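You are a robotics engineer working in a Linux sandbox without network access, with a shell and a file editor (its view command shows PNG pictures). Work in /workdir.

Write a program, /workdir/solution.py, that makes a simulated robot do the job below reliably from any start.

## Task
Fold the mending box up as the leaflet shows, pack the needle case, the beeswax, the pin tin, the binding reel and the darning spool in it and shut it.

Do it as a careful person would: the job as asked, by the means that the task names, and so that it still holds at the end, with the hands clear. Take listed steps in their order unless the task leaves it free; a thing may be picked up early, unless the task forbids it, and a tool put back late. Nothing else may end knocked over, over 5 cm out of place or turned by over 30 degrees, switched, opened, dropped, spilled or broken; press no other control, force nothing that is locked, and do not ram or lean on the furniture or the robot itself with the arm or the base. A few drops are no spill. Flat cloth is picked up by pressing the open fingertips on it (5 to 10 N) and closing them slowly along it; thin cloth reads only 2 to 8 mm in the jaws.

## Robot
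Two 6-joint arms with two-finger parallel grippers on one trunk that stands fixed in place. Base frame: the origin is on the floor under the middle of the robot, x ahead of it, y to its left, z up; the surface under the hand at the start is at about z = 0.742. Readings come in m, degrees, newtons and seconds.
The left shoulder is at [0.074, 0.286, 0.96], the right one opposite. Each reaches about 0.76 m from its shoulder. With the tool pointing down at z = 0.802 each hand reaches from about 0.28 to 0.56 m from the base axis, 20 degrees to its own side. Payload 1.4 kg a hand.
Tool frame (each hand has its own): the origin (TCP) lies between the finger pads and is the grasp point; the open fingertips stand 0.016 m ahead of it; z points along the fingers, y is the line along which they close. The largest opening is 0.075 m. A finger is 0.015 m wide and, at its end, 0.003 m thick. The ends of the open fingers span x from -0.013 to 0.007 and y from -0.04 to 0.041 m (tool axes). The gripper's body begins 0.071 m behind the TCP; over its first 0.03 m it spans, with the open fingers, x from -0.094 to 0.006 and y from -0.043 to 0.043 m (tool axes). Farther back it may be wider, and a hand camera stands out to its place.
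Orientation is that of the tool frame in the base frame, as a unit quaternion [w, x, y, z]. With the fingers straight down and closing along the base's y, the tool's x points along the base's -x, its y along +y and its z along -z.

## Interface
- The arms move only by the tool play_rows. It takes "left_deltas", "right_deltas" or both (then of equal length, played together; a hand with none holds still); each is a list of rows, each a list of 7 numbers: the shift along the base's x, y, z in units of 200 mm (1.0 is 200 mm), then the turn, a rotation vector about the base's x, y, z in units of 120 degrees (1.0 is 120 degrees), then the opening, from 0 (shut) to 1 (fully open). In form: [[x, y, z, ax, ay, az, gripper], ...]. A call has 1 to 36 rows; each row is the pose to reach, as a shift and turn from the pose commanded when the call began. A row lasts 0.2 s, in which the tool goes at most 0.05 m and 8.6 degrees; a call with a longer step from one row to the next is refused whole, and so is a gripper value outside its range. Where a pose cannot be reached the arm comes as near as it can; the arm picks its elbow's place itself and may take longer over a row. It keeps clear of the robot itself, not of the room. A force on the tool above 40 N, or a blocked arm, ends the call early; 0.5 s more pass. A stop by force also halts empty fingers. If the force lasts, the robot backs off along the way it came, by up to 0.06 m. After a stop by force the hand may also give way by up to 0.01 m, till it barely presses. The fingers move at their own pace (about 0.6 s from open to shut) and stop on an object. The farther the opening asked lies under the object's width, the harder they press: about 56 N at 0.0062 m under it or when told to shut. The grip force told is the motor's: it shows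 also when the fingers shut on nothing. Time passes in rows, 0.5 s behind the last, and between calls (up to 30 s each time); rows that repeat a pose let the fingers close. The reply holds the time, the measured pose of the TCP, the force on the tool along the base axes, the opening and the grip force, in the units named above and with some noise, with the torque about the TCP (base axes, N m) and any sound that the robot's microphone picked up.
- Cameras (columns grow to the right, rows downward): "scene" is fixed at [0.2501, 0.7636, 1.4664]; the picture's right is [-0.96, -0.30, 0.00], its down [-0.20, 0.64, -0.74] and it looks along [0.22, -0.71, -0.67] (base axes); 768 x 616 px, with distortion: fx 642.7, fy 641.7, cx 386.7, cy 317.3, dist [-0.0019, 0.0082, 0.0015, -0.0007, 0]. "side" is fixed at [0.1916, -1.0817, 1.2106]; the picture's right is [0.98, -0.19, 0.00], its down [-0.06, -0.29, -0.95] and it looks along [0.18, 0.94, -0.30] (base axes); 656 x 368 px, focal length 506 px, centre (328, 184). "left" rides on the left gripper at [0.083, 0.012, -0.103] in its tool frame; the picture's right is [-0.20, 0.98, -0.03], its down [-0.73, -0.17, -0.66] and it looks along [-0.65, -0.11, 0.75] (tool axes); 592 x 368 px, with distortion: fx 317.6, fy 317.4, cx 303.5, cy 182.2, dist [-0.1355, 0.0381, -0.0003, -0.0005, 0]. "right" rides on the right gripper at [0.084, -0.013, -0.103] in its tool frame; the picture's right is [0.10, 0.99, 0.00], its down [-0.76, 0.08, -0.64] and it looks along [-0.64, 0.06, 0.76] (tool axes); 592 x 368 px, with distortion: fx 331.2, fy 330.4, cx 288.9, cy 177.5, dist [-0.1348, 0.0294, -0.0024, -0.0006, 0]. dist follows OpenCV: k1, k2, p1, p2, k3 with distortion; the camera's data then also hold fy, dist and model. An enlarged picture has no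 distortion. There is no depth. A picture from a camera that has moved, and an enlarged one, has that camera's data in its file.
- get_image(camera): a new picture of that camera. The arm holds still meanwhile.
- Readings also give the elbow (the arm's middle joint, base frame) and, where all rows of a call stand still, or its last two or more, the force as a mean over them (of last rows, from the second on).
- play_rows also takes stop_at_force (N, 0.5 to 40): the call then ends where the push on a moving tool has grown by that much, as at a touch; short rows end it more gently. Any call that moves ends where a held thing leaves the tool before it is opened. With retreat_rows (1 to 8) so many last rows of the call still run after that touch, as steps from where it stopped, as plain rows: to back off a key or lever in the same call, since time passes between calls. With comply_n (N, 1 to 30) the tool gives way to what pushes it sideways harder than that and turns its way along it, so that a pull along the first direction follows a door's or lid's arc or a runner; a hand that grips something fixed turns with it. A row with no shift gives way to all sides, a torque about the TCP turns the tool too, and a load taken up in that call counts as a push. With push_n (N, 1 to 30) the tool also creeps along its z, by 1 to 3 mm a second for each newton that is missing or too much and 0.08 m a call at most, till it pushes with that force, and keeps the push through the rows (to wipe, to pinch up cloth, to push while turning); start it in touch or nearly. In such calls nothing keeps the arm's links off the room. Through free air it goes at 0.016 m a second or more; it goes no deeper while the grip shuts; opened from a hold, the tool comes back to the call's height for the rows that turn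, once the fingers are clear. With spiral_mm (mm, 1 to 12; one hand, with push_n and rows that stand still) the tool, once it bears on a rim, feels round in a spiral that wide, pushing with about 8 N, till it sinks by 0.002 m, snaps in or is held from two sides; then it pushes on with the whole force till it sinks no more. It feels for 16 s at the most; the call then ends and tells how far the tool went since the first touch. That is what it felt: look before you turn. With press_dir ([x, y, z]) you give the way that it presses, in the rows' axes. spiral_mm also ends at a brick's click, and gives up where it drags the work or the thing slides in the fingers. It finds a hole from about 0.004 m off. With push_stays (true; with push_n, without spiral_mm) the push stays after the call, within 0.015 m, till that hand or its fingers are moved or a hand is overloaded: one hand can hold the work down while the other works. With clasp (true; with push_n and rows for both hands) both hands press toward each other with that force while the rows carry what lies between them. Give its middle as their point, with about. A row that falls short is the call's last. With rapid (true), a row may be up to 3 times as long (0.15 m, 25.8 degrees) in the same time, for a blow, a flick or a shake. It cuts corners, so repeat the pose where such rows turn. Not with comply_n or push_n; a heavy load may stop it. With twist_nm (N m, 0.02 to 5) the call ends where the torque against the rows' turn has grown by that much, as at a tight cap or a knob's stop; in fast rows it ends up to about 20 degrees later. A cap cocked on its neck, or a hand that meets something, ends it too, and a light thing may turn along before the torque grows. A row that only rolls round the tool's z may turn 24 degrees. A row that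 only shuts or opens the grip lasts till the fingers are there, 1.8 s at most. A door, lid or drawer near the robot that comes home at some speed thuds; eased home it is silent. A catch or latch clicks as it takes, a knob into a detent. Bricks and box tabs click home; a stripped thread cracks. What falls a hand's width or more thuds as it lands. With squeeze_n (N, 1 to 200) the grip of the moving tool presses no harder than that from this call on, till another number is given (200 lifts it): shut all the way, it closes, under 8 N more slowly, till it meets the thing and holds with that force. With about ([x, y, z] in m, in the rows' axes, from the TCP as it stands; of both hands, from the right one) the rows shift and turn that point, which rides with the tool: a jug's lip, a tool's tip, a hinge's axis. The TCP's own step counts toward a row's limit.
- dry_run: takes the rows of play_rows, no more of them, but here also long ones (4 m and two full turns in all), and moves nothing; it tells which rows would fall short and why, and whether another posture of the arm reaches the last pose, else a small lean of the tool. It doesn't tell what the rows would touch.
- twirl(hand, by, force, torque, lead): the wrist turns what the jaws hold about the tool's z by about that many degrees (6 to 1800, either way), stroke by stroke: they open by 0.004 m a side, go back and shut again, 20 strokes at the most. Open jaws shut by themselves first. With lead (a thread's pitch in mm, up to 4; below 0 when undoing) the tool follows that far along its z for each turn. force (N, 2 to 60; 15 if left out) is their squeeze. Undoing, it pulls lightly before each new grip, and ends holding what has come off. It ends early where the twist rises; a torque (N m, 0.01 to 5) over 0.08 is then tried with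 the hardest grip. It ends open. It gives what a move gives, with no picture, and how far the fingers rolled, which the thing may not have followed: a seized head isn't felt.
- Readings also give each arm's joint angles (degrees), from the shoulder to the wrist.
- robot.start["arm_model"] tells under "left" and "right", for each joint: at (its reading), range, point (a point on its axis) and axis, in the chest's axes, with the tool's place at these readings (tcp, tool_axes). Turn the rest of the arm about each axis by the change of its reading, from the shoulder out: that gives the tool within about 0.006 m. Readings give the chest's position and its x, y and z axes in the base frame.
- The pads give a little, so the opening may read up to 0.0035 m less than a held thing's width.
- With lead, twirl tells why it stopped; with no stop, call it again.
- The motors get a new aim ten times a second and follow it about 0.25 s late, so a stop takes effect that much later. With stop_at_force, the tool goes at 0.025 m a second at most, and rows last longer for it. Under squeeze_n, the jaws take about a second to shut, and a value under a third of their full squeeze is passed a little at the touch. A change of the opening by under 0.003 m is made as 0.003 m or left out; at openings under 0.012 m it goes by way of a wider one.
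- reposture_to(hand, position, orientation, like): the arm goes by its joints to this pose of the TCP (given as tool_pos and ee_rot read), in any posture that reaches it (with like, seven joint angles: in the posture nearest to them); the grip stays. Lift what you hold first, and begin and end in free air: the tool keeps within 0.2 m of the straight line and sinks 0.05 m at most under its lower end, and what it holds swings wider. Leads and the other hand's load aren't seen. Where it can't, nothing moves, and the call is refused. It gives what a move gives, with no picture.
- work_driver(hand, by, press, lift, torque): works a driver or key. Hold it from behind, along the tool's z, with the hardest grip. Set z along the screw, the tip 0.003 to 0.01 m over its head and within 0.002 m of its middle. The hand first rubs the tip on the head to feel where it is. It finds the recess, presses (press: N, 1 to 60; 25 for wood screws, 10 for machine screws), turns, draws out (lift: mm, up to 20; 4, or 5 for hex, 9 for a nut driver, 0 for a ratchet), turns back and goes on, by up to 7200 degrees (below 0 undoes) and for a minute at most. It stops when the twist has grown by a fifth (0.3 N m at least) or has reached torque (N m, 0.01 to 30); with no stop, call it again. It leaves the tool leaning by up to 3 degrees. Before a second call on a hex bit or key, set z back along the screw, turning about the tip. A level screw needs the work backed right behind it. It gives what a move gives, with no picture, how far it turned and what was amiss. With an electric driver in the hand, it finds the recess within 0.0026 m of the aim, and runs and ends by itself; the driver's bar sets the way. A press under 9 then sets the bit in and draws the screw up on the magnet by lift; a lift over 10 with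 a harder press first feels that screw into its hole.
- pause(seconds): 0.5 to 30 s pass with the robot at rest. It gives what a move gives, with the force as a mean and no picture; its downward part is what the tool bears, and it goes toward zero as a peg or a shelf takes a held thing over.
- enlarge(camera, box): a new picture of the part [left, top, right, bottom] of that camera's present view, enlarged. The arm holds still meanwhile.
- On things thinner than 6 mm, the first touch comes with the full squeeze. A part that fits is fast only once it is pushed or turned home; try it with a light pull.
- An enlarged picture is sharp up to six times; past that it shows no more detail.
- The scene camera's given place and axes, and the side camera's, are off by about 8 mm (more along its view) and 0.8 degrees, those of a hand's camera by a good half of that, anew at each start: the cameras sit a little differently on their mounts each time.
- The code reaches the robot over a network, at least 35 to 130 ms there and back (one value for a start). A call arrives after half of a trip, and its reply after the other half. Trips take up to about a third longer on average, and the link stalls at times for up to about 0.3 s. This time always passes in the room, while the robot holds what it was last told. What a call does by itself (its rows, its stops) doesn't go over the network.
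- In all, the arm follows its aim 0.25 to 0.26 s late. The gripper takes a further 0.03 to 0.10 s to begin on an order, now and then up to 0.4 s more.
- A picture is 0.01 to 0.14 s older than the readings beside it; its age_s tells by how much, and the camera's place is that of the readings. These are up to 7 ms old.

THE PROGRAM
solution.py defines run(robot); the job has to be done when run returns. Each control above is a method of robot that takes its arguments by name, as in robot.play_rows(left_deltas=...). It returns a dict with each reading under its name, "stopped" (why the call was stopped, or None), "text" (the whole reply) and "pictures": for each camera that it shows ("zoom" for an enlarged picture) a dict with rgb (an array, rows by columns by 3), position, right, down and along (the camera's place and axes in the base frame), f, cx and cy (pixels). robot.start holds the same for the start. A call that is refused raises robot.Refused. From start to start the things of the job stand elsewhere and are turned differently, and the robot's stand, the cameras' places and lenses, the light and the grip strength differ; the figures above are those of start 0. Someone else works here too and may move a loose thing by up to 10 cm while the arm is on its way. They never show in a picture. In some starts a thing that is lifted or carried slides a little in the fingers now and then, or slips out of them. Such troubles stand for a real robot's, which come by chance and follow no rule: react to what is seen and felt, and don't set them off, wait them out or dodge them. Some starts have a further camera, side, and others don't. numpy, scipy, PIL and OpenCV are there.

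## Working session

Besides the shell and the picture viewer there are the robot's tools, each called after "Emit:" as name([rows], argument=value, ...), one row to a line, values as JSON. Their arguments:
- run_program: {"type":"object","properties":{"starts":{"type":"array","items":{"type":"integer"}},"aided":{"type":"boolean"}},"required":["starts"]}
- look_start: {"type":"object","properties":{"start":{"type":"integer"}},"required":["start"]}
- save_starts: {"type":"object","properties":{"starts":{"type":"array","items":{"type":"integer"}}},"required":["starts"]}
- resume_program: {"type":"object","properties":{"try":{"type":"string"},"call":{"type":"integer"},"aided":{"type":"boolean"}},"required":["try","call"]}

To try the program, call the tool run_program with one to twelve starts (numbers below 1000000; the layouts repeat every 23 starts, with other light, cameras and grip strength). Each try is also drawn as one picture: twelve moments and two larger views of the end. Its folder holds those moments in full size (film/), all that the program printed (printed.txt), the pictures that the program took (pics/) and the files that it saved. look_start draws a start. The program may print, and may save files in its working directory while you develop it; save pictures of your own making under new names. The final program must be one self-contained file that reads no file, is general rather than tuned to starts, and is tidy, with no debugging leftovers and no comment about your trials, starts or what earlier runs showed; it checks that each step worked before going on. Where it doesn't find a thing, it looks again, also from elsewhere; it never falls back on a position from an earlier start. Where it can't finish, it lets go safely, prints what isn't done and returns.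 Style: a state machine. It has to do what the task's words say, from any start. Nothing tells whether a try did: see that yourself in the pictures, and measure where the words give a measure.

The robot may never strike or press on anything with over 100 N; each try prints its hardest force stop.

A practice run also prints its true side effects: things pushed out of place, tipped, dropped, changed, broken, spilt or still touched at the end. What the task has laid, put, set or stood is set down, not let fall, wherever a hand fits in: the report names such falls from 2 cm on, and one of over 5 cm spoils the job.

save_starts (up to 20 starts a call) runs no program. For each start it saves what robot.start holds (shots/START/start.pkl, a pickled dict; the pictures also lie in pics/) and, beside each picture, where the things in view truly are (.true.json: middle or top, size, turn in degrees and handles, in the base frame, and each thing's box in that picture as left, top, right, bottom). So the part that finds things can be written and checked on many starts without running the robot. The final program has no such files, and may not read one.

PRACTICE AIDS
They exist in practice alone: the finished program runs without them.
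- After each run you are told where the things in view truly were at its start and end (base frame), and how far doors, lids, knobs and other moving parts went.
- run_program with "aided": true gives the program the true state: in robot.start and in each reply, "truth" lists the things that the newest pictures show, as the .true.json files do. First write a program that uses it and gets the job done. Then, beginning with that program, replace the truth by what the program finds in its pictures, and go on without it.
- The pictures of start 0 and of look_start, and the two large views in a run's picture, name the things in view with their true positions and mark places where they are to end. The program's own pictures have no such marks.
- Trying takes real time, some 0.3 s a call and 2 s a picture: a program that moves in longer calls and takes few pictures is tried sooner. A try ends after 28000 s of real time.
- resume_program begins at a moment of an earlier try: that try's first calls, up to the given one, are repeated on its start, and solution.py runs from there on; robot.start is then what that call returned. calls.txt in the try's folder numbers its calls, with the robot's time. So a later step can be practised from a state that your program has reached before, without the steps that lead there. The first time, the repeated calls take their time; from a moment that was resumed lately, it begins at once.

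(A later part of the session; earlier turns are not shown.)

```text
truly, at the start (base frame, m): mending box middle [0.344, 0.244, 0.74], turned -102.0 degrees; needle case middle [0.4, -0.188, 0.756], turned -132.0 degrees; mending box inside top [0.346, 0.243, 0.742], turned -102.0 degrees; beeswax middle [0.408, -0.084, 0.757], turned 165.0 degrees; pin tin middle [0.487, -0.129, 0.758], turned 168.0 degrees; binding reel middle [0.539, -0.154, 0.758], turned -106.0 degrees; darning spool middle [0.471, -0.177, 0.763], turned -79.0 degrees; mending box right side middle [0.32, 0.133, 0.74], turned to 0.0 degrees (shut 90.0, open 0.0); mending box right front ear middle [0.222, 0.154, 0.74], turned to -0.0 degrees (shut 90.0, open 0.0); mending box front wall middle [0.248, 0.264, 0.74], turned to -0.0 degrees (shut 90.0, open 0.0); mending box right back ear middle [0.415, 0.113, 0.74], turned to 0.0 degrees (shut 90.0, open 0.0); mending box wall top middle [0.224, 0.27, 0.74], turned to -0.0 degrees (shut 90.0, open 0.0); mending box back wall middle [0.44, 0.223, 0.74], turned to -0.0 degrees (shut 90.0, open 0.0); mending box inner wall middle [0.2, 0.275, 0.74], turned to 0.0 degrees (shut 90.0, open 0.0); mending box left side middle [0.368, 0.354, 0.74], turned to 0.0 degrees (shut 90.0, open 0.0); mending box left front ear middle [0.27, 0.375, 0.74], turned to -0.0 degrees (shut 90.0, open 0.0)
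truly, at the end (base frame, m): mending box middle [0.38, 0.153, 0.74], turned -142.0 degrees; mending box inside top [0.381, 0.152, 0.742], turned -142.0 degrees; mending box wall top middle [0.335, 0.212, 0.784], turned to 83.2 degrees (shut 90.0, open 0.0); mending box front wall middle [0.333, 0.214, 0.762], turned to 89.3 degrees (shut 90.0, open 0.0); mending box inner wall middle [0.338, 0.209, 0.763], turned to 95.7 degrees (shut 90.0, open 0.0); mending box left front ear middle [0.386, 0.251, 0.762], turned to 89.5 degrees (shut 90.0, open 0.0); mending box lid flap middle [0.34, 0.205, 0.761], turned to 84.7 degrees (shut 90.0, open 0.0); mending box lid middle [0.385, 0.148, 0.781], turned to 94.9 degrees (shut 90.0, open 0.0)
truly, parts that move: mending box right side turns from 90 (shut) to 0 (open) degrees: 0 at the start, -0.3 to 145.3 on the way, 89.5 at the end; mending box right front ear turns from 90 (shut) to 0 (open) degrees: -0 at the start, -9.1 to 157.3 on the way, 91 at the end; mending box front wall turns from 90 (shut) to 0 (open) degrees: -0 at the start, -0.6 to 91 on the way, 89.3 at the end; mending box right back ear turns from 90 (shut) to 0 (open) degrees: 0 at the start, -19 to 146.8 on the way, 89.6 at the end; mending box wall top turns from 90 (shut) to 0 (open) degrees: -0 at the start, -0 to 98.8 on the way, 83.2 at the end; mending box back wall turns from 90 (shut) to 0 (open) degrees: -0 at the start, -1.2 to 90.6 on the way, 87.2 at the end; mending box inner wall turns from 90 (shut) to 0 (open) degrees: 0 at the start, 0 to 111.1 on the way, 95.7 at the end; mending box left side turns from 90 (shut) to 0 (open) degrees: 0 at the start, 0 to 142.3 on the way, 89.5 at the end
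The box is folded, packed and shut.

start 283: the program ran to its end; ended at 437 s after 241 calls; force stops 0; side effects: none; picture: runs/067_start283/film.png
truly, at the start (base frame, m): mending box middle [0.267, 0.282, 0.731], turned -81.0 degrees; needle case middle [0.397, -0.044, 0.748], turned -69.0 degrees; mending box inside top [0.268, 0.282, 0.733], turned -81.0 degrees; beeswax middle [0.364, 0.012, 0.749], turned 110.0 degrees; pin tin middle [0.454, 0.055, 0.749], turned -2.0 degrees; binding reel middle [0.54, 0.003, 0.749], turned -17.0 degrees; darning spool middle [0.476, -0.018, 0.755], turned -37.0 degrees; mending box right side middle [0.284, 0.17, 0.731], turned to 0.0 degrees (shut 90.0, open 0.0); mending box right back ear middle [0.381, 0.186, 0.731], turned to 0.0 degrees (shut 90.0, open 0.0); mending box right front ear middle [0.185, 0.155, 0.731], turned to -0.0 degrees (shut 90.0, open 0.0); mending box back wall middle [0.364, 0.297, 0.731], turned to 0.0 degrees (shut 90.0, open 0.0); mending box front wall middle [0.17, 0.267, 0.731], turned to -0.0 degrees (shut 90.0, open 0.0); mending box wall top middle [0.145, 0.263, 0.731], turned to -0.0 degrees (shut 90.0, open 0.0); mending box right lid wing middle [0.474, 0.21, 0.731], turned to 0.0 degrees (shut 90.0, open 0.0); mending box inner wall middle [0.121, 0.259, 0.731], turned to -0.0 degrees (shut 90.0, open 0.0); mending box lid middle [0.456, 0.311, 0.731], turned to 0.0 degrees (shut 90.0, open 0.0)
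truly, at the end (base frame, m): mending box middle [0.286, 0.351, 0.732], turned -129.0 degrees; needle case middle [0.408, -0.06, 0.748], turned -67.0 degrees; mending box inside top [0.288, 0.35, 0.733], turned -129.0 degrees; beeswax middle [0.373, -0.006, 0.749], turned 113.0 degrees; pin tin middle [0.46, 0.041, 0.749], turned 1.0 degrees; binding reel middle [0.549, -0.005, 0.749], turned -14.0 degrees; darning spool middle [0.485, -0.031, 0.755], turned -34.0 degrees; mending box wall top middle [0.191, 0.429, 0.732], turned to -0.2 degrees (shut 90.0, open 0.0); mending box inner wall middle [0.172, 0.444, 0.732], turned to -0.2 degrees (shut 90.0, open 0.0); mending box front wall middle [0.21, 0.413, 0.732], turned to 0.3 degrees (shut 90.0, open 0.0); mending box left front ear middle [0.278, 0.499, 0.744], turned to 0.8 degrees (shut 90.0, open 0.0); mending box right front ear middle [0.139, 0.329, 0.743], turned to 0.6 degrees (shut 90.0, open 0.0); mending box left side middle [0.355, 0.436, 0.744], turned to 34.6 degrees (shut 90.0, open 0.0); mending box right side middle [0.217, 0.266, 0.743], turned to 30.6 degrees (shut 90.0, open 0.0); mending box left back ear middle [0.424, 0.37, 0.754], turned to 30.0 degrees (shut 90.0, open 0.0); mending box right back ear middle [0.294, 0.211, 0.754], turned to 32.0 degrees (shut 90.0, open 0.0)
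truly, parts that move: mending box right side turns from 90 (shut) to 0 (open) degrees: 0 at the start, -0.1 to 66.8 on the way, 30.6 at the end; mending box right back ear turns from 90 (shut) to 0 (open) degrees: 0 at the start, 0 to 67.8 on the way, 32 at the end; mending box right front ear turns from 90 (shut) to 0 (open) degrees: -0 at the start, -0 to 0.7 on the way, 0.6 at the end; mending box back wall turns from 90 (shut) to 0 (open) degrees: 0 at the start, -0.5 to 0.7 on the way, 0 at the end; mending box front wall turns from 90 (shut) to 0 (open) degrees: -0 at the start, -0 to 0.9 on the way, 0.3 at the end; mending box wall top turns from 90 (shut) to 0 (open) degrees: -0 at the start, -0.3 to -0 on the way, -0.2 at the end; mending box right lid wing turns from 90 (shut) to 0 (open) degrees: 0 at the start, 0 to 1.4 on the way, 1.4 at the end; mending box inner wall turns from 90 (shut) to 0 (open) degrees: -0 at the start, -0.2 to -0 on the way, -0.2 at the end
Not done: raise the side walls, fold in the ears, raise the front wall, square the side walls, lock the front wall, press the tabs home, raise the back wall, fold the wings and the flap, pack the items, shut the lid.
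Trouble in trying to raise the side walls: there is no room for the hands.

start 284: the program did not end by itself; ended at 230 s after 113 calls; force stops 0; side effects: none; picture: runs/067_start284/film.png
truly, at the start (base frame, m): mending box middle [0.407, 0.129, 0.736], turned -64.0 degrees; needle case middle [0.535, -0.248, 0.753], turned -27.0 degrees; mending box inside top [0.409, 0.13, 0.737], turned -64.0 degrees; beeswax middle [0.441, -0.25, 0.754], turned -24.0 degrees; pin tin middle [0.453, -0.158, 0.754], turned -81.0 degrees; binding reel middle [0.528, -0.1, 0.753], turned -142.0 degrees; darning spool middle [0.55, -0.163, 0.759], turned -143.0 degrees; mending box inner wall middle [0.275, 0.065, 0.736], turned to -0.0 degrees (shut 90.0, open 0.0); mending box wall top middle [0.297, 0.075, 0.736], turned to -0.0 degrees (shut 90.0, open 0.0); mending box front wall middle [0.319, 0.086, 0.736], turned to -0.0 degrees (shut 90.0, open 0.0); notions board middle [0.505, -0.184, 0.739], turned -21.0 degrees; mending box left front ear middle [0.268, 0.187, 0.736], turned to -0.0 degrees (shut 90.0, open 0.0); mending box right front ear middle [0.367, -0.016, 0.736], turned to -0.0 degrees (shut 90.0, open 0.0); mending box left side middle [0.358, 0.231, 0.736], turned to 0.0 degrees (shut 90.0, open 0.0); mending box right side middle [0.457, 0.027, 0.736], turned to 0.0 degrees (shut 90.0, open 0.0); mending box back wall middle [0.496, 0.172, 0.736], turned to -0.0 degrees (shut 90.0, open 0.0)
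truly, at the end (base frame, m): mending box middle [0.429, 0.123, 0.736], turned -55.0 degrees; needle case middle [0.535, -0.248, 0.753], turned -27.0 degrees; mending box inside top [0.431, 0.124, 0.737], turned -55.0 degrees; beeswax middle [0.441, -0.25, 0.754], turned -24.0 degrees; pin tin middle [0.453, -0.158, 0.754], turned -81.0 degrees; binding reel middle [0.528, -0.1, 0.753], turned -142.0 degrees; darning spool middle [0.55, -0.163, 0.759], turned -143.0 degrees
truly, parts that move: mending box inner wall turns from 90 (shut) to 0 (open) degrees: -0 at the start, -0 to -0 on the way, -0 at the end; mending box wall top turns from 90 (shut) to 0 (open) degrees: -0 at the start, -0 to -0 on the way, -0 at the end; mending box front wall turns from 90 (shut) to 0 (open) degrees: -0 at the start, -0 to -0 on the way, 0 at the end; mending box left front ear turns from 90 (shut) to 0 (open) degrees: -0 at the start, -0 to -0 on the way, -0 at the end; mending box right front ear turns from 90 (shut) to 0 (open) degrees: -0 at the start, -0 to -0 on the way, 0 at the end; mending box left side turns from 90 (shut) to 0 (open) degrees: 0 at the start, 0 to 78.3 on the way, 38 at the end; mending box right side turns from 90 (shut) to 0 (open) degrees: 0 at the start, 0 to 0 on the way, 0 at the end; mending box back wall turns from 90 (shut) to 0 (open) degrees: -0 at the start, -0.8 to 0.1 on the way, -0.1 at the end

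start 285: the program ran to its end; ended at 1605 s after 1003 calls; force stops 0; side effects: none; picture: runs/067_start285/film.png
truly, at the start (base frame, m): mending box middle [0.411, 0.292, 0.735], turned 23.0 degrees; needle case middle [0.473, -0.258, 0.752], turned -101.0 degrees; mending box inside top [0.41, 0.294, 0.736], turned 23.0 degrees; beeswax middle [0.405, -0.215, 0.752], turned 174.0 degrees; pin tin middle [0.515, -0.092, 0.752], turned 23.0 degrees; binding reel middle [0.43, -0.17, 0.752], turned -26.0 degrees; darning spool middle [0.522, -0.192, 0.756], turned -88.0 degrees; mending box left front ear middle [0.346, 0.155, 0.735], turned to -0.0 degrees (shut 90.0, open 0.0); mending box left side middle [0.307, 0.247, 0.735], turned to 0.0 degrees (shut 90.0, open 0.0); mending box front wall middle [0.449, 0.202, 0.735], turned to -0.0 degrees (shut 90.0, open 0.0); mending box wall top middle [0.459, 0.179, 0.735], turned to -0.0 degrees (shut 90.0, open 0.0); mending box inner wall middle [0.469, 0.156, 0.735], turned to 0.0 degrees (shut 90.0, open 0.0); mending box left back ear middle [0.268, 0.337, 0.735], turned to 0.0 degrees (shut 90.0, open 0.0); mending box back wall middle [0.372, 0.382, 0.735], turned to -0.0 degrees (shut 90.0, open 0.0); mending box right front ear middle [0.554, 0.244, 0.735], turned to -0.0 degrees (shut 90.0, open 0.0); mending box left lid wing middle [0.239, 0.43, 0.735], turned to 0.0 degrees (shut 90.0, open 0.0)
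truly, at the end (base frame, m): mending box middle [0.421, 0.116, 0.735], turned -141.0 degrees; needle case middle [0.407, 0.061, 0.746], turned -110.0 degrees; mending box inside top [0.422, 0.115, 0.736], turned -141.0 degrees; pin tin middle [0.426, 0.116, 0.747], turned -27.0 degrees; binding reel middle [0.478, 0.122, 0.747], turned -91.0 degrees; darning spool middle [0.37, 0.106, 0.751], turned 148.0 degrees; mending box wall top middle [0.375, 0.173, 0.779], turned to 81.0 degrees (shut 90.0, open 0.0); mending box front wall middle [0.373, 0.176, 0.757], turned to 89.4 degrees (shut 90.0, open 0.0); mending box left front ear middle [0.425, 0.214, 0.757], turned to 89.5 degrees (shut 90.0, open 0.0); mending box inner wall middle [0.377, 0.17, 0.758], turned to 98.0 degrees (shut 90.0, open 0.0); mending box lid flap middle [0.38, 0.167, 0.757], turned to 85.2 degrees (shut 90.0, open 0.0); mending box right front ear middle [0.325, 0.132, 0.757], turned to 89.5 degrees (shut 90.0, open 0.0)
truly, parts that move: mending box left front ear turns from 90 (shut) to 0 (open) degrees: -0 at the start, -18.1 to 152.1 on the way, 89.5 at the end; mending box left side turns from 90 (shut) to 0 (open) degrees: 0 at the start, -0.4 to 144.2 on the way, 89.4 at the end; mending box front wall turns from 90 (shut) to 0 (open) degrees: -0 at the start, -0.1 to 90.8 on the way, 89.4 at the end; mending box wall top turns from 90 (shut) to 0 (open) degrees: -0 at the start, -0 to 98.7 on the way, 81 at the end; mending box inner wall turns from 90 (shut) to 0 (open) degrees: 0 at the start, 0 to 109.5 on the way, 98 at the end; mending box left back ear turns from 90 (shut) to 0 (open) degrees: 0 at the start, -14.9 to 159.3 on the way, 89.7 at the end; mending box back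 wall turns from 90 (shut) to 0 (open) degrees: -0 at the start, -1.2 to 90.7 on the way, 87.3 at the end; mending box right front ear turns from 90 (shut) to 0 (open) degrees: -0 at the start, -7 to 156 on the way, 89.5 at the end
The box is folded, packed and shut.

start 286: the program ran to its end; ended at 1620 s after 1004 calls; force stops 0; side effects: none; picture: runs/067_start286/film.png
truly, at the start (base frame, m): mending box middle [0.317, 0.232, 0.734], turned -84.0 degrees; needle case middle [0.552, -0.022, 0.751], turned -51.0 degrees; mending box inside top [0.319, 0.232, 0.736], turned -84.0 degrees; beeswax middle [0.541, -0.077, 0.752], turned -2.0 degrees; pin tin middle [0.478, -0.106, 0.752], turned -105.0 degrees; binding reel middle [0.379, -0.046, 0.751], turned -17.0 degrees; darning spool middle [0.479, 0.012, 0.757], turned -45.0 degrees; mending box right side middle [0.33, 0.12, 0.734], turned to 0.0 degrees (shut 90.0, open 0.0); mending box right front ear middle [0.23, 0.109, 0.734], turned to -0.0 degrees (shut 90.0, open 0.0); notions board middle [0.49, -0.047, 0.737], turned 91.0 degrees; mending box right back ear middle [0.426, 0.131, 0.734], turned to 0.0 degrees (shut 90.0, open 0.0); mending box front wall middle [0.219, 0.221, 0.734], turned to -0.0 degrees (shut 90.0, open 0.0); mending box wall top middle [0.195, 0.218, 0.734], turned to -0.0 degrees (shut 90.0, open 0.0); mending box back wall middle [0.415, 0.243, 0.734], turned to -0.0 degrees (shut 90.0, open 0.0); mending box inner wall middle [0.17, 0.216, 0.734], turned to -0.0 degrees (shut 90.0, open 0.0); mending box right lid wing middle [0.521, 0.151, 0.734], turned to 0.0 degrees (shut 90.0, open 0.0)
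truly, at the end (base frame, m): mending box middle [0.356, 0.203, 0.734], turned -151.0 degrees; needle case middle [0.357, 0.2, 0.745], turned 28.0 degrees; mending box inside top [0.356, 0.201, 0.736], turned -151.0 degrees; beeswax middle [0.414, 0.197, 0.746], turned -91.0 degrees; pin tin middle [0.334, 0.155, 0.745], turned -107.0 degrees; binding reel middle [0.384, 0.248, 0.745], turned 176.0 degrees; darning spool middle [0.3, 0.202, 0.751], turned -61.0 degrees; mending box wall top middle [0.32, 0.267, 0.778], turned to 80.8 degrees (shut 90.0, open 0.0); mending box right front ear middle [0.264, 0.236, 0.756], turned to 89.5 degrees (shut 90.0, open 0.0); mending box front wall middle [0.319, 0.27, 0.756], turned to 89.4 degrees (shut 90.0, open 0.0); mending box inner wall middle [0.322, 0.264, 0.757], turned to 98.1 degrees (shut 90.0, open 0.0); mending box lid flap middle [0.324, 0.26, 0.756], turned to 85.2 degrees (shut 90.0, open 0.0); mending box left front ear middle [0.377, 0.298, 0.756], turned to 89.5 degrees (shut 90.0, open 0.0); mending box lid middle [0.359, 0.197, 0.775], turned to 94.4 degrees (shut 90.0, open 0.0); mending box right side middle [0.275, 0.159, 0.756], turned to 89.4 degrees (shut 90.0, open 0.0); mending box right lid wing middle [0.281, 0.157, 0.759], turned to 88.1 degrees (shut 90.0, open 0.0)
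truly, parts that move: mending box right side turns from 90 (shut) to 0 (open) degrees: 0 at the start, 0 to 144.8 on the way, 89.4 at the end; mending box right front ear turns from 90 (shut) to 0 (open) degrees: -0 at the start, -8.1 to 149.4 on the way, 89.5 at the end; mending box right back ear turns from 90 (shut) to 0 (open) degrees: 0 at the start, -16.9 to 151.3 on the way, 89.4 at the end; mending box front wall turns from 90 (shut) to 0 (open) degrees: -0 at the start, -0 to 90.7 on the way, 89.4 at the end; mending box wall top turns from 90 (shut) to 0 (open) degrees: -0 at the start, -0 to 98.6 on the way, 80.8 at the end; mending box back wall turns from 90 (shut) to 0 (open) degrees: -0 at the start, -0.9 to 90.6 on the way, 87.2 at the end; mending box inner wall turns from 90 (shut) to 0 (open) degrees: -0 at the start, -0 to 109.8 on the way, 98.1 at the end; mending box right lid wing turns from 90 (shut) to 0 (open) degrees: 0 at the start, 0 to 148.7 on the way, 88.1 at the end
The box is folded, packed and shut.

start 287: the program ran to its end; ended at 1585 s after 968 calls; force stops 0; side effects: none; picture: runs/067_start287/film.png
truly, at the start (base frame, m): mending box middle [0.456, 0.195, 0.739], turned 23.0 degrees; needle case middle [0.401, -0.169, 0.756], turned -127.0 degrees; mending box inside top [0.456, 0.197, 0.741], turned 23.0 degrees; beeswax middle [0.445, -0.09, 0.756], turned -89.0 degrees; pin tin middle [0.504, -0.153, 0.757], turned 37.0 degrees; binding reel middle [0.549, -0.236, 0.756], turned -59.0 degrees; darning spool middle [0.472, -0.214, 0.762], turned 128.0 degrees; mending box left side middle [0.352, 0.151, 0.739], turned to 0.0 degrees (shut 90.0, open 0.0); mending box left front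 ear middle [0.391, 0.059, 0.739], turned to -0.0 degrees (shut 90.0, open 0.0); mending box left back ear middle [0.314, 0.241, 0.739], turned to 0.0 degrees (shut 90.0, open 0.0); mending box front wall middle [0.495, 0.105, 0.739], turned to -0.0 degrees (shut 90.0, open 0.0); mending box wall top middle [0.504, 0.082, 0.739], turned to -0.0 degrees (shut 90.0, open 0.0); mending box inner wall middle [0.514, 0.059, 0.739], turned to 0.0 degrees (shut 90.0, open 0.0); mending box back wall middle [0.418, 0.286, 0.739], turned to -0.0 degrees (shut 90.0, open 0.0); mending box left lid wing middle [0.286, 0.334, 0.739], turned to 0.0 degrees (shut 90.0, open 0.0); mending box lid middle [0.382, 0.371, 0.739], turned to 0.0 degrees (shut 90.0, open 0.0)
truly, at the end (base frame, m): mending box middle [0.413, 0.28, 0.739], turned -141.0 degrees; needle case middle [0.47, 0.282, 0.75], turned -111.0 degrees; mending box inside top [0.414, 0.278, 0.741], turned -141.0 degrees; beeswax middle [0.433, 0.329, 0.751], turned 39.0 degrees; pin tin middle [0.418, 0.279, 0.752], turned -13.0 degrees; binding reel middle [0.394, 0.224, 0.751], turned -96.0 degrees; darning spool middle [0.363, 0.272, 0.757], turned 62.0 degrees; mending box wall top middle [0.367, 0.337, 0.783], turned to 81.8 degrees (shut 90.0, open 0.0); mending box right front ear middle [0.317, 0.297, 0.761], turned to 89.5 degrees (shut 90.0, open 0.0); mending box front wall middle [0.365, 0.34, 0.761], turned to 89.4 degrees (shut 90.0, open 0.0); mending box inner wall middle [0.37, 0.334, 0.762], turned to 97.1 degrees (shut 90.0, open 0.0); mending box lid flap middle [0.373, 0.33, 0.761], turned to 85.2 degrees (shut 90.0, open 0.0); mending box left front ear middle [0.418, 0.377, 0.761], turned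 to 89.5 degrees (shut 90.0, open 0.0)
truly, parts that move: mending box left side turns from 90 (shut) to 0 (open) degrees: 0 at the start, -0.5 to 143.9 on the way, 89.4 at the end; mending box left front ear turns from 90 (shut) to 0 (open) degrees: -0 at the start, -6.3 to 158.7 on the way, 89.5 at the end; mending box left back ear turns from 90 (shut) to 0 (open) degrees: 0 at the start, -13.9 to 151.1 on the way, 89.4 at the end; mending box front wall turns from 90 (shut) to 0 (open) degrees: -0 at the start, -0 to 90.8 on the way, 89.4 at the end; mending box wall top turns from 90 (shut) to 0 (open) degrees: -0 at the start, -0 to 98.6 on the way, 81.8 at the end; mending box inner wall turns from 90 (shut) to 0 (open) degrees: 0 at the start, 0 to 105.8 on the way, 97.1 at the end; mending box back wall turns from 90 (shut) to 0 (open) degrees: -0 at the start, -1.2 to 90.6 on the way, 87.2 at the end; mending box left lid wing turns from 90 (shut) to 0 (open) degrees: 0 at the start, 0 to 149.2 on the way, 88.3 at the end
The box is folded, packed and shut.
```

```bash
cd /workdir; cat /tmp/dryall.out; free -m; echo; tail -12 runs/067_start284/log.txt | cut -c1-200; cat runs/067_start284/printed.txt; tail -3 runs/067_start284/calls.txt; dmesg 2>/dev/null | tail -3; for d in runs/067_*; do echo $d; grep -h "STUCK\|REPLY" $d/log.txt | grep -v "click" | cut -c1-200; done
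```

```text
# 0 cpu 139 sim 1001 moves 12 min merit [0.43, 0.46, 0.55]
# 1 cpu 544 sim 988 moves 12 min merit [0.3, 0.41, 0.48]
# 10 cpu 340 sim 1001 moves 13 min merit [0.34, 0.53, 0.54]
# 11 cpu 292 sim 1042 moves 12 min merit [0.44, 0.46, 0.51]
# 12 cpu 287 sim 1030 moves 11 min merit [0.23, 0.44, 0.46]
# 13 cpu 197 sim 956 moves 10 min merit [0.45, 0.51, 0.52]
# 14 cpu 167 sim 956 moves 10 min merit [0.47, 0.47, 0.55]
# 15 cpu 110 sim 945 moves 9 min merit [0.33, 0.46, 0.49]
# 16 cpu 118 sim 970 moves 11 min merit [0.34, 0.48, 0.58]
# 17 cpu 70 sim 936 moves 8 min merit [0.6, 0.61, 0.61]
# 18 cpu 96 sim 1015 moves 13 min merit [0.34, 0.66, 0.66]
# 19 cpu 136 sim 1001 moves 11 min merit [0.34, 0.45, 0.51]
Trouble in trying to pack the items: there is no room for the hands.
# 2 cpu 1138 sim 869 moves 19 min merit [0.31, 0.33, 0.33]
# 20 cpu 71 sim 956 moves 10 min merit [0.31, 0.47, 0.61]
# 21 cpu 118 sim 1012 moves 16 min merit [0.16, 0.29, 0.3]
# 22 cpu 90 sim 1025 moves 11 min merit [0.41, 0.44, 0.6]
# 3 cpu 471 sim 930 moves 11 min merit [0.41, 0.48, 0.51]
# 4 cpu 406 sim 1070 moves 14 min merit [0.3, 0.54, 0.61]
# 5 cpu 175 sim 981 moves 11 min merit [0.61, 0.65, 0.65]
# 6 cpu 115 sim 944 moves 7 min merit [0.33, 0.52, 0.53]
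# 7 cpu 234 sim 972 moves 12 min merit [0.35, 0.51, 0.57]
# 8 cpu 206 sim 957 moves 9 min merit [0.33, 0.34, 0.46]
# 9 cpu 317 sim 1002 moves 13 min merit [0.46, 0.6, 0.61]
               total        used        free      shared  buff/cache   available
Mem:            3984         344        3684          13         160        3640
Swap:              0           0           0

[72 125s] items 5
[72 125s] SAVED raise_side
[75 174s] == ear_lift left ear=rearL flip=-1 misses=0 1.0
[79 179s]   glance 787 1.00 ERR 0.4mm 0.0 
[87 189s]     . lift err [ 1.99  4.9  -2.24] F 3.5 w 29.2 rearL=61/68
[94 203s]   survey (0.400 0.126 -64) rearL=28 907 1.00 ERR 1.0mm 0.0 
[94 203s] == side_fold left ear=rearL twist=24 skew=10 flip=-1 angle=85 backward=0 0.92
[98 210s]   glance 857 0.98 ERR 1.3mm 0.0 
[105 218s]     . grip err [3.28 0.09 9.26] F 0.0 w 2.6 sideL=17/-0
[107 221s]     . bend err [ 3.63 -7.33 10.33] F 0.0 w 2.0 rearL=39/28 sideL=78/85
[113 230s]   survey (0.422 0.119 -55) sideL=38 rearL=28 881 0.98 ERR 0.3mm 0.5 
[113 230s] place [  0.34   0.12 -24.99] 0.61 5.92 0.02
111 229.5 s play_rows
112 229.7 s enlarge
113 229.8 s enlarge
runs/067_start276
[521 883s]   REPLY ['stopped in row 1 (right hand): the held thing left the tool; the commanded pose is now the measured one']
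runs/067_start277
runs/067_start278
[555 933s]   REPLY ['stopped in row 1 (right hand): the held thing left the tool; the commanded pose is now the measured one']
runs/067_start279
[100 183s]   REPLY ['stopped in row 2 (left hand): the held thing left the tool; the commanded pose is now the measured one']
[474 780s]   REPLY ['stopped in row 1 (right hand): the held thing left the tool; the commanded pose is now the measured one']
runs/067_start280
[203 351s]   REPLY ['stopped in row 2 (left hand): the held thing left the tool; the commanded pose is now the measured one']
[238 410s]   REPLY ['stopped in row 2 (left hand): the held thing left the tool; the commanded pose is now the measured one']
runs/067_start281
[153 276s]   REPLY ['stopped in row 2 (left hand): the held thing left the tool; the commanded pose is now the measured one']
[705 1229s] STUCK fold the wings and the flap the crease wingL has not bent
runs/067_start282
[170 289s]   REPLY ['stopped in row 2 (left hand): the held thing left the tool; the commanded pose is now the measured one']
[583 1009s] STUCK lock the front wall the move was cut short: stopped in row 6 (left hand): the force on the tool passed its limit at 40 N (the readings are from after the stop); the commanded pose is
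runs/067_start283
[210 376s] STUCK raise the side walls there is no room for the hands
[212 376s] STUCK raise the side walls there is no room for the hands
[232 411s] STUCK raise the side walls there is no room for the hands
[234 411s] STUCK raise the side walls there is no room for the hands
[236 411s] STUCK raise the side walls there is no room for the hands
[238 411s] STUCK raise the side walls there is no room for the hands
[240 411s] STUCK raise the side walls there is no room for the hands
runs/067_start284
runs/067_start285
[211 344s]   REPLY ['stopped in row 2 (left hand): the held thing left the tool; the commanded pose is now the measured one']
[583 940s]   REPLY ['stopped in row 1 (right hand): the held thing left the tool; the commanded pose is now the measured one']
runs/067_start286
[521 849s]   REPLY ['stopped in row 1 (right hand): the held thing left the tool; the commanded pose is now the measured one']
[522 850s]   REPLY ['stopped in row 3 (right hand): the held thing left the tool; the commanded pose is now the measured one']
[523 851s]   REPLY ['stopped in row 3 (right hand): the held thing left the tool; the commanded pose is now the measured one']
[524 852s]   REPLY ['stopped in row 3 (right hand): the held thing left the tool; the commanded pose is now the measured one']
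runs/067_start287
```

```bash
cd /workdir && sed -n '/SAVED pack_items/,/SAVED shut_lid/p' runs/067_start280/log.txt | sed 's/np.float64//g' | cut -c1-220; grep " item" runs/067_start280/log.txt | sed 's/np.float64//g'| cut -c1-220; cat src/things.py
```

```text
[803 1363s] SAVED pack_items
[805 1363s]   item needle case 1/1.2 t0 [ 0.04 -8.11 -2.29]
[805 1363s]   item binding reel 1/1.4 t2 [0.25 5.15 0.38]
[805 1363s]   item darning spool 2/1.3 t0 [-74.42  70.89  -2.9 ]
[805 1363s] == pack binding reel left yaw=195 tilt=0 play=18 yaw=0 tilt=0 slot=(0, 2) turn=0 0.96 1.0
[807 1388s]   item binding reel 1/0.5 t2 [ 1.86 -1.44 -1.25]
[816 1399s]   grip 34.3 [37.1  37.1  19.53]
[820 1405s]   glance 651 0.81 ERR 1.5mm 0.3 
[830 1418s]   item needle case 1/1.2 t0 [-0.13 -8.12 -2.21]
[830 1418s]   item darning spool 2/1.2 t0 [-74.42  71.8   -2.46]
[830 1418s] == pack pin tin left yaw=135 tilt=0 play=18 yaw=0 tilt=0 slot=(-46, -27) turn=0 0.96 1.0
[841 1439s]   grip 35.6 [37.39 37.39 20.66]
[845 1446s]   glance 615 0.79 ERR 1.8mm 0.3 
[855 1459s]   item needle case 1/1.2 t0 [ 0.06 -7.81 -2.18]
[855 1459s]   item darning spool 2/1.2 t0 [-74.41  71.69  -2.42]
[855 1459s] == pack darning spool left yaw=90 tilt=0 play=18 yaw=0 tilt=0 slot=(46, -27) turn=0 0.45 1.0
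[857 1484s]   item darning spool None [0. 0. 0.]
[859 1484s]   item darning spool 2/1.2 t0 [-74.37  71.44  -2.84]
[864 1493s]   grip 26.8 [29.44 29.44 29.44]
[868 1501s]   glance 697 0.81 ERR 2.0mm 0.3 
[879 1514s]   item beeswax None [0. 0. 0.]
[881 1525s]   item beeswax None [0. 0. 0.]
[883 1531s]   item beeswax None [0. 0. 0.]
[886 1543s] == pack needle case left yaw=0 tilt=0 play=18 yaw=0 tilt=0 slot=(-46, 31) turn=30 0.97 0.9
[897 1560s]   grip 29.1 [49.04 29.42 17.65]
[901 1569s]   glance 607 0.81 ERR 2.3mm 0.3 
[909 1582s] == pack beeswax left yaw=0 tilt=0 play=18 yaw=0 tilt=0 slot=(46, 31) turn=0 0.73 1.0
[918 1605s]   grip 26.8 [43.61 27.62 19.87]
[922 1613s]   glance 641 0.80 ERR 2.6mm 0.1 
[932 1629s]   item binding reel 1/0.7 t2 [-0.66 -1.53 -1.34]
[932 1629s]   item darning spool None [0. 0. 0.]
[935 1633s]   item darning spool 1/1.4 t1 [ -6.18 512.21  -3.51]
[937 1633s]   survey (0.300 0.441 -72)  706 0.81 ERR 1.6mm 0.1 
[937 1633s] SAVED shut_lid
[75 110s] items 5
[805 1363s]   item needle case 1/1.2 t0 [ 0.04 -8.11 -2.29]
[805 1363s]   item binding reel 1/1.4 t2 [0.25 5.15 0.38]
[805 1363s]   item darning spool 2/1.3 t0 [-74.42  70.89  -2.9 ]
[807 1388s]   item binding reel 1/0.5 t2 [ 1.86 -1.44 -1.25]
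[830 1418s]   item needle case 1/1.2 t0 [-0.13 -8.12 -2.21]
[830 1418s]   item darning spool 2/1.2 t0 [-74.42  71.8   -2.46]
[855 1459s]   item needle case 1/1.2 t0 [ 0.06 -7.81 -2.18]
[855 1459s]   item darning spool 2/1.2 t0 [-74.41  71.69  -2.42]
[857 1484s]   item darning spool None [0. 0. 0.]
[859 1484s]   item darning spool 2/1.2 t0 [-74.37  71.44  -2.84]
[879 1514s]   item beeswax None [0. 0. 0.]
[881 1525s]   item beeswax None [0. 0. 0.]
[883 1531s]   item beeswax None [0. 0. 0.]
[932 1629s]   item binding reel 1/0.7 t2 [-0.66 -1.53 -1.34]
[932 1629s]   item darning spool None [0. 0. 0.]
[935 1633s]   item darning spool 1/1.4 t1 [ -6.18 512.21  -3.51]


# ---------------------------------------------------------------------------------------------
# The table and the things on it
# ---------------------------------------------------------------------------------------------

CELL, CORNER = 5 * MM, vec(0, -0.6)
CELLS = np.moveaxis(np.mgrid[:200, :290], 0, -1) * CELL + CORNER
BOARD, TALL = 9 * MM, 0.35


def distances(cells):
    """How far each cell is from the marked ones; below 0 among them."""
    return (ndimage.distance_transform_edt(~cells) - ndimage.distance_transform_edt(cells)) * CELL if cells.any() else np.ones(cells.shape)


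def lookup(field, P):
    i, j = np.moveaxis(np.clip(np.round((P[..., :2] - CORNER) / CELL), 0, np.subtract(field.shape, 1)).astype(int), -1, 0)
    return field[i, j]


def near_edge(foreign):
    """How far each cell lies beyond the straight line that leaves most of what is foreign to the table on the robot's side."""
    cuts = []
    for normal in level_axes(np.arange(-60, 61) * DEG)[0]:
        ahead = CELLS @ normal[:2]
        sums = np.cumsum(np.bincount(((ahead - ahead.min()) / CELL).astype(int).ravel(), foreign.ravel()))
        cuts.append((sums.max(), ahead - ahead.min() - (sums.argmax() + 1) * CELL))
    return max(cuts, key=lambda cut: cut[0])[1]


class Ground:
    """Maps of the distance to the table's edge, to the board and to whatever else stands about."""

    def __init__(self, blank=None, shots=()):
        self.hull = self.foreign = self.edge = self.taken = self.board = self.tall = np.ones(CELLS.shape[:2])
        if shots:
            self.map(blank, shots)

    def map(self, blank, shots):
        """The table is what has the tint that is seen beside the flat blank."""
        P = np.dstack([CELLS, np.full(CELLS.shape[:2], blank.T[2, 3])])
        off = panel_gaps(blank.stack, np.dstack([P, 0 * P[..., 0]])).min(-1)
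        views = []
        for shot in shots:
            steep = (shot.T[2, 3] - P[..., 2]) / np.linalg.norm(shot.T[:3, 3] - P, axis=2)
            shown = shot.shows(P.reshape(-1, 3), shot.T).reshape(off.shape) & (steep > 0.25)
            L = np.log((sample(shot.colour, shot.project(P)) + 5) / (shot.white + 5))
            tint, beside = L @ (1 + 0.6j, -1.2j, -1 + 0.6j), shown & (off > 0.015) & (off < 0.05)
            if beside.sum() > 300:
                usual = np.array_split(np.sort(tint[beside]), 5)[3].mean()
                tint /= usual
                views.append((shown * steep ** 3, (tint.real - np.abs(tint.imag)) * (tint.real < 2.2), abs(usual)))
        weights, likeness, depths = map(np.array, zip(*views))
        weights[depths < 0.6 * np.median(depths)] = 0
        seen, (alike, same) = weights.any(0), [(weights * np.where(likeness > least, 1, -1)).sum(0) > 0 for least in (0.45, 0.62)]
        bare = ndimage.binary_propagation(off < 0.012, mask=ndimage.binary_opening(alike | (off < 0.012), iterations=3))
        top = cv2.fillConvexPoly(np.zeros(off.shape, np.uint8), cv2.convexHull(cv2.findNonZero(bare.astype(np.uint8))), 1) > 0
        self.hull, self.foreign = distances(~top), np.select([off < 0.012, same, seen], [0, -2, 1], 0.1) * top
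        taken = ndimage.binary_opening(seen & ~bare & ((self.hull > 0.015) | (CELLS[..., 0] > 0.55)) & (CELLS[..., 0] > 0.22), iterations=3)
        self.taken = distances(ndimage.binary_propagation(distances(taken) < -0.03, mask=taken))

    def mark_board(self, items):
        """What the items stand on is the board, which is low and lies on the table."""
        far = cdist(CELLS.reshape(-1, 2), [(9, 9)] + [item.T[:2, 3] for item in items]).min(1).reshape(self.taken.shape)
        board = ndimage.binary_propagation(far < 0.035, mask=(self.taken < 0) & (self.hull > 0.015) & (far < 0.2))
        ahead = near_edge(np.where(board, -2, self.foreign))
        self.edge, self.board = np.minimum(self.hull, ahead), distances(board)
        self.tall = distances((self.taken < 0) & ~board & (ahead > 0.015))


# A mark is a part known by its colour: its width and its two ends as parts of the size, its hues and its least saturation.
Mark = namedtuple('Mark', 'width low high hues saturation')
Kind = namedtuple('Kind', 'size round marks')
LABEL, BLACK = Mark(0.72, 1, 1, None, None), Mark(1, 0, 1, None, None)
KINDS = {'needle case': Kind((50, 30, 18), False, [Mark(1, 0, 1, (98, 182), 0.22)]),
         'beeswax': Kind((45, 28.5, 20.5), False, [Mark(0.94, 0.05, 0.95, (26, 58), 0.42)]),
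         'pin tin': Kind((38, 38, 21), True, [Mark(0.98, 0.65, 1, (187, 243), 0.32)]),
         'binding reel': Kind((38, 38, 20), True, [LABEL, BLACK]),
         'darning spool': Kind((30, 30, 30), True, [Mark(0.98, 0, 1, (-26, 46), 0.22), Mark(0.93, 0.1, 0.9, (-26, 16), 0.3)])}
TIPS = (0, 2, 1, 3)
COMPASS = level_axes(np.arange(16) * math.pi / 8)[0][:, :2]


class Item:
    """A thing to pack: the pose of the middle of its foot, its size in m as it lies, and by how many quarter turns it has tipped over."""

    def __init__(self, name, T, scale=1.0, tipped=0):
        self.name, self.T, self.scale, self.tipped = name, T, scale, tipped
        self.upright = vec(*KINDS[name].size) * MM * scale
        self.size, self.round = self.upright[[0, 1 + tipped % 2, 2 - tipped % 2]], KINDS[name].round and tipped % 2 == 0
        self.body = T @ pose(rot(vec(tipped * 90 * DEG, 0, 0)), UP * self.size[2] / 2)

    def placed(self, T):
        return Item(self.name, T, self.scale, self.tipped)

    def prism(self, ring, heights):
        return apply(self.body, np.vstack([np.c_[ring, np.full(len(ring), z - self.upright[2] / 2)] for z in heights]))

    def ring(self):
        return COMPASS if KINDS[self.name].round else COMPASS / np.abs(COMPASS).max(1, keepdims=True)

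    @cached_property
    def balls(self):
        P = self.prism(self.ring() * (self.upright[:2] / 2 - 4 * MM), np.linspace(4 * MM, self.upright[2] - 4 * MM, 3))
        return np.c_[P, np.full(len(P), 5 * MM)]

    def extents(self, shot, mark):
        """How far the mark reaches in the picture in each direction of the compass. Of a band only the near side shows."""
        ring, (x, y, z) = self.ring(), apply(inv(self.body), shot.T[:3, 3])
        if KINDS[self.name].round and mark.low > 0 and (mark.high < 1 or z < 0):
            ring = level_axes(math.atan2(y, x) + np.linspace(-1.3, 1.3, 11))[0][:, :2]
        U = shot.project(self.prism(ring * self.upright[:2] * mark.width / 2, vec(mark.low, mark.high) * self.upright[2]))
        return np.nan_to_num(np.clip(U, 0, (shot.w, shot.h)) @ COMPASS.T).max(0)


def patches(shot, mark, density):
    """The extents of each patch that has the mark's colour; `density` is in pixels per m."""
    hue, saturation, value = cv2.split(cv2.cvtColor((shot.colour / shot.white).astype(np.float32), cv2.COLOR_RGB2HSV))
    if mark is LABEL:
        around = cv2.morphologyEx(value, cv2.MORPH_OPEN, np.ones((int(0.05 * density),) * 2))
        peak = cv2.dilate(value, np.ones((int(0.008 * density) | 1,) * 2))
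        masks = [(2 * value > peak + around) & (peak > 2 * around) & (around < 0.55) & (saturation < 0.25)]
    elif mark is BLACK:
        masks = [(value < most) & (saturation < 0.4) for most in np.geomspace(0.2, 0.48, 7)]
    else:
        tinted = ((hue - mark.hues[0]) % 360 < np.ptp(mark.hues)) & (value > 0.08)
        masks = [tinted & (saturation > mark.saturation + more) for more in (0, 0.1, 0.2)]
    found = []
    for mask in masks:
        mask = cv2.morphologyEx(cv2.morphologyEx(mask.astype(np.uint8), cv2.MORPH_CLOSE, np.ones((3, 3))), cv2.MORPH_OPEN, np.ones((3, 3)))
        outlines = cv2.findContours(mask, cv2.RETR_LIST, cv2.CHAIN_APPROX_SIMPLE)[0]
        found += [(c[:, 0] @ COMPASS.T).max(0) + 0.6 for c in outlines if -cv2.contourArea(c, True) > max(12, (0.008 * density) ** 2)]
    return found


def find_item(name, shots, table, level, near, tips):
    """An item as the shots show it, or None. It is likely to lie `near` a point, and tipped over by the first of `tips`.

    Otherwise it has to be wholly in view. `level` gives the height of whatever lies under a point, or None off the table.
    """
    def strayed(item):
        return 0 if near is None else np.linalg.norm(item.T[:3, 3] - near)

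    def fitted(sightings, place, yaw, tipped):
        def model(x):
            return Item(name, pose(rot(UP * x[3]), place + x[:3] * MM), 1 + 0.04 * x[4], tipped)

        def misses(x):
            item = model(x)
            off = [(item.extents(shot, mark) - seen) / (density * MM + 0.5) for shot, mark, seen, density in sightings]
            return np.r_[np.concatenate(off), x[2] / 1.5, 2 * x[4], x[3] * 50 * item.round]

        result = least_squares(misses, vec(0, 0, 0, yaw, 0), method='lm', max_nfev=60)
        item = model(result.x)
        hidden = min(1 - shot.covers(item.balls[:, :3], shot.T).mean() for shot, *_ in sightings)
        surprise = 0.3 + 5 * hidden if tipped != tips[0] else 5 * max(hidden - 0.15, 0) * (strayed(item) > 0.14)
        return np.sqrt((result.fun ** 2).mean()) + surprise, item, sightings

    def agreeing(item):
        return list({s[0]: s for _, other, (s,) in reversed(offers)
                     if apart(item.T, other.T)[0] < 0.015 and other.tipped == item.tipped}.values())

    def doubt(offer):
        return offer[0] - 0.5 * len(agreeing(offer[1])) + min(4 * strayed(offer[1]), 1)

    kind, leads, offers = KINDS[name], [], []
    for shot, mark in itertools.product(shots, kind.marks):
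        eye = shot.T[:3, 3]
        drop = eye[2] - table - BOARD - kind.size[2] * MM * (mark.low + mark.high) / 2
        for seen in patches(shot, mark, shot.f[0] * max(-shot.rays([shot.w / 2, shot.h / 2])[0, 2], 0.3) / drop):
            ray = shot.rays(seen @ COMPASS / 8)[0]
            place = eye + ray * drop / max(-ray[2], 0.05)
            density = shot.f[0] / np.linalg.norm(place - eye)
            if level(place) and 0.5 < 2 * seen.mean() / density / (kind.size[0] * MM) < 2:
                leads.append(([(shot, mark, seen, density)], vec(*place[:2], level(place))))
    for tipped in tips:
        if offers and min(offers, key=doubt)[0] < 0.6 and min(map(doubt, offers)) < 0.6:
            break
        yaws = np.arange(1 if kind.round and tipped % 2 == 0 else 10) * 18 * DEG
        offers += [fitted(*lead, yaw, tipped) for lead in leads for yaw in yaws if tipped or lead[0][0][1] is not BLACK]
        offers = sorted((offer for offer in offers if offer[0] < 1.5), key=lambda offer: offer[0])
    if min(map(doubt, offers), default=9) < 1.15:
        best = min(offers, key=doubt)[1]
        r = fitted(agreeing(best), best.T[:3, 3], heading(best.T), best.tipped); r[1].note = '%d/%.1f t%d' % (len(r[2]), r[0], best.tipped); return r[1]  #D
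        return fitted(agreeing(best), best.T[:3, 3], heading(best.T), best.tipped)[1]
```

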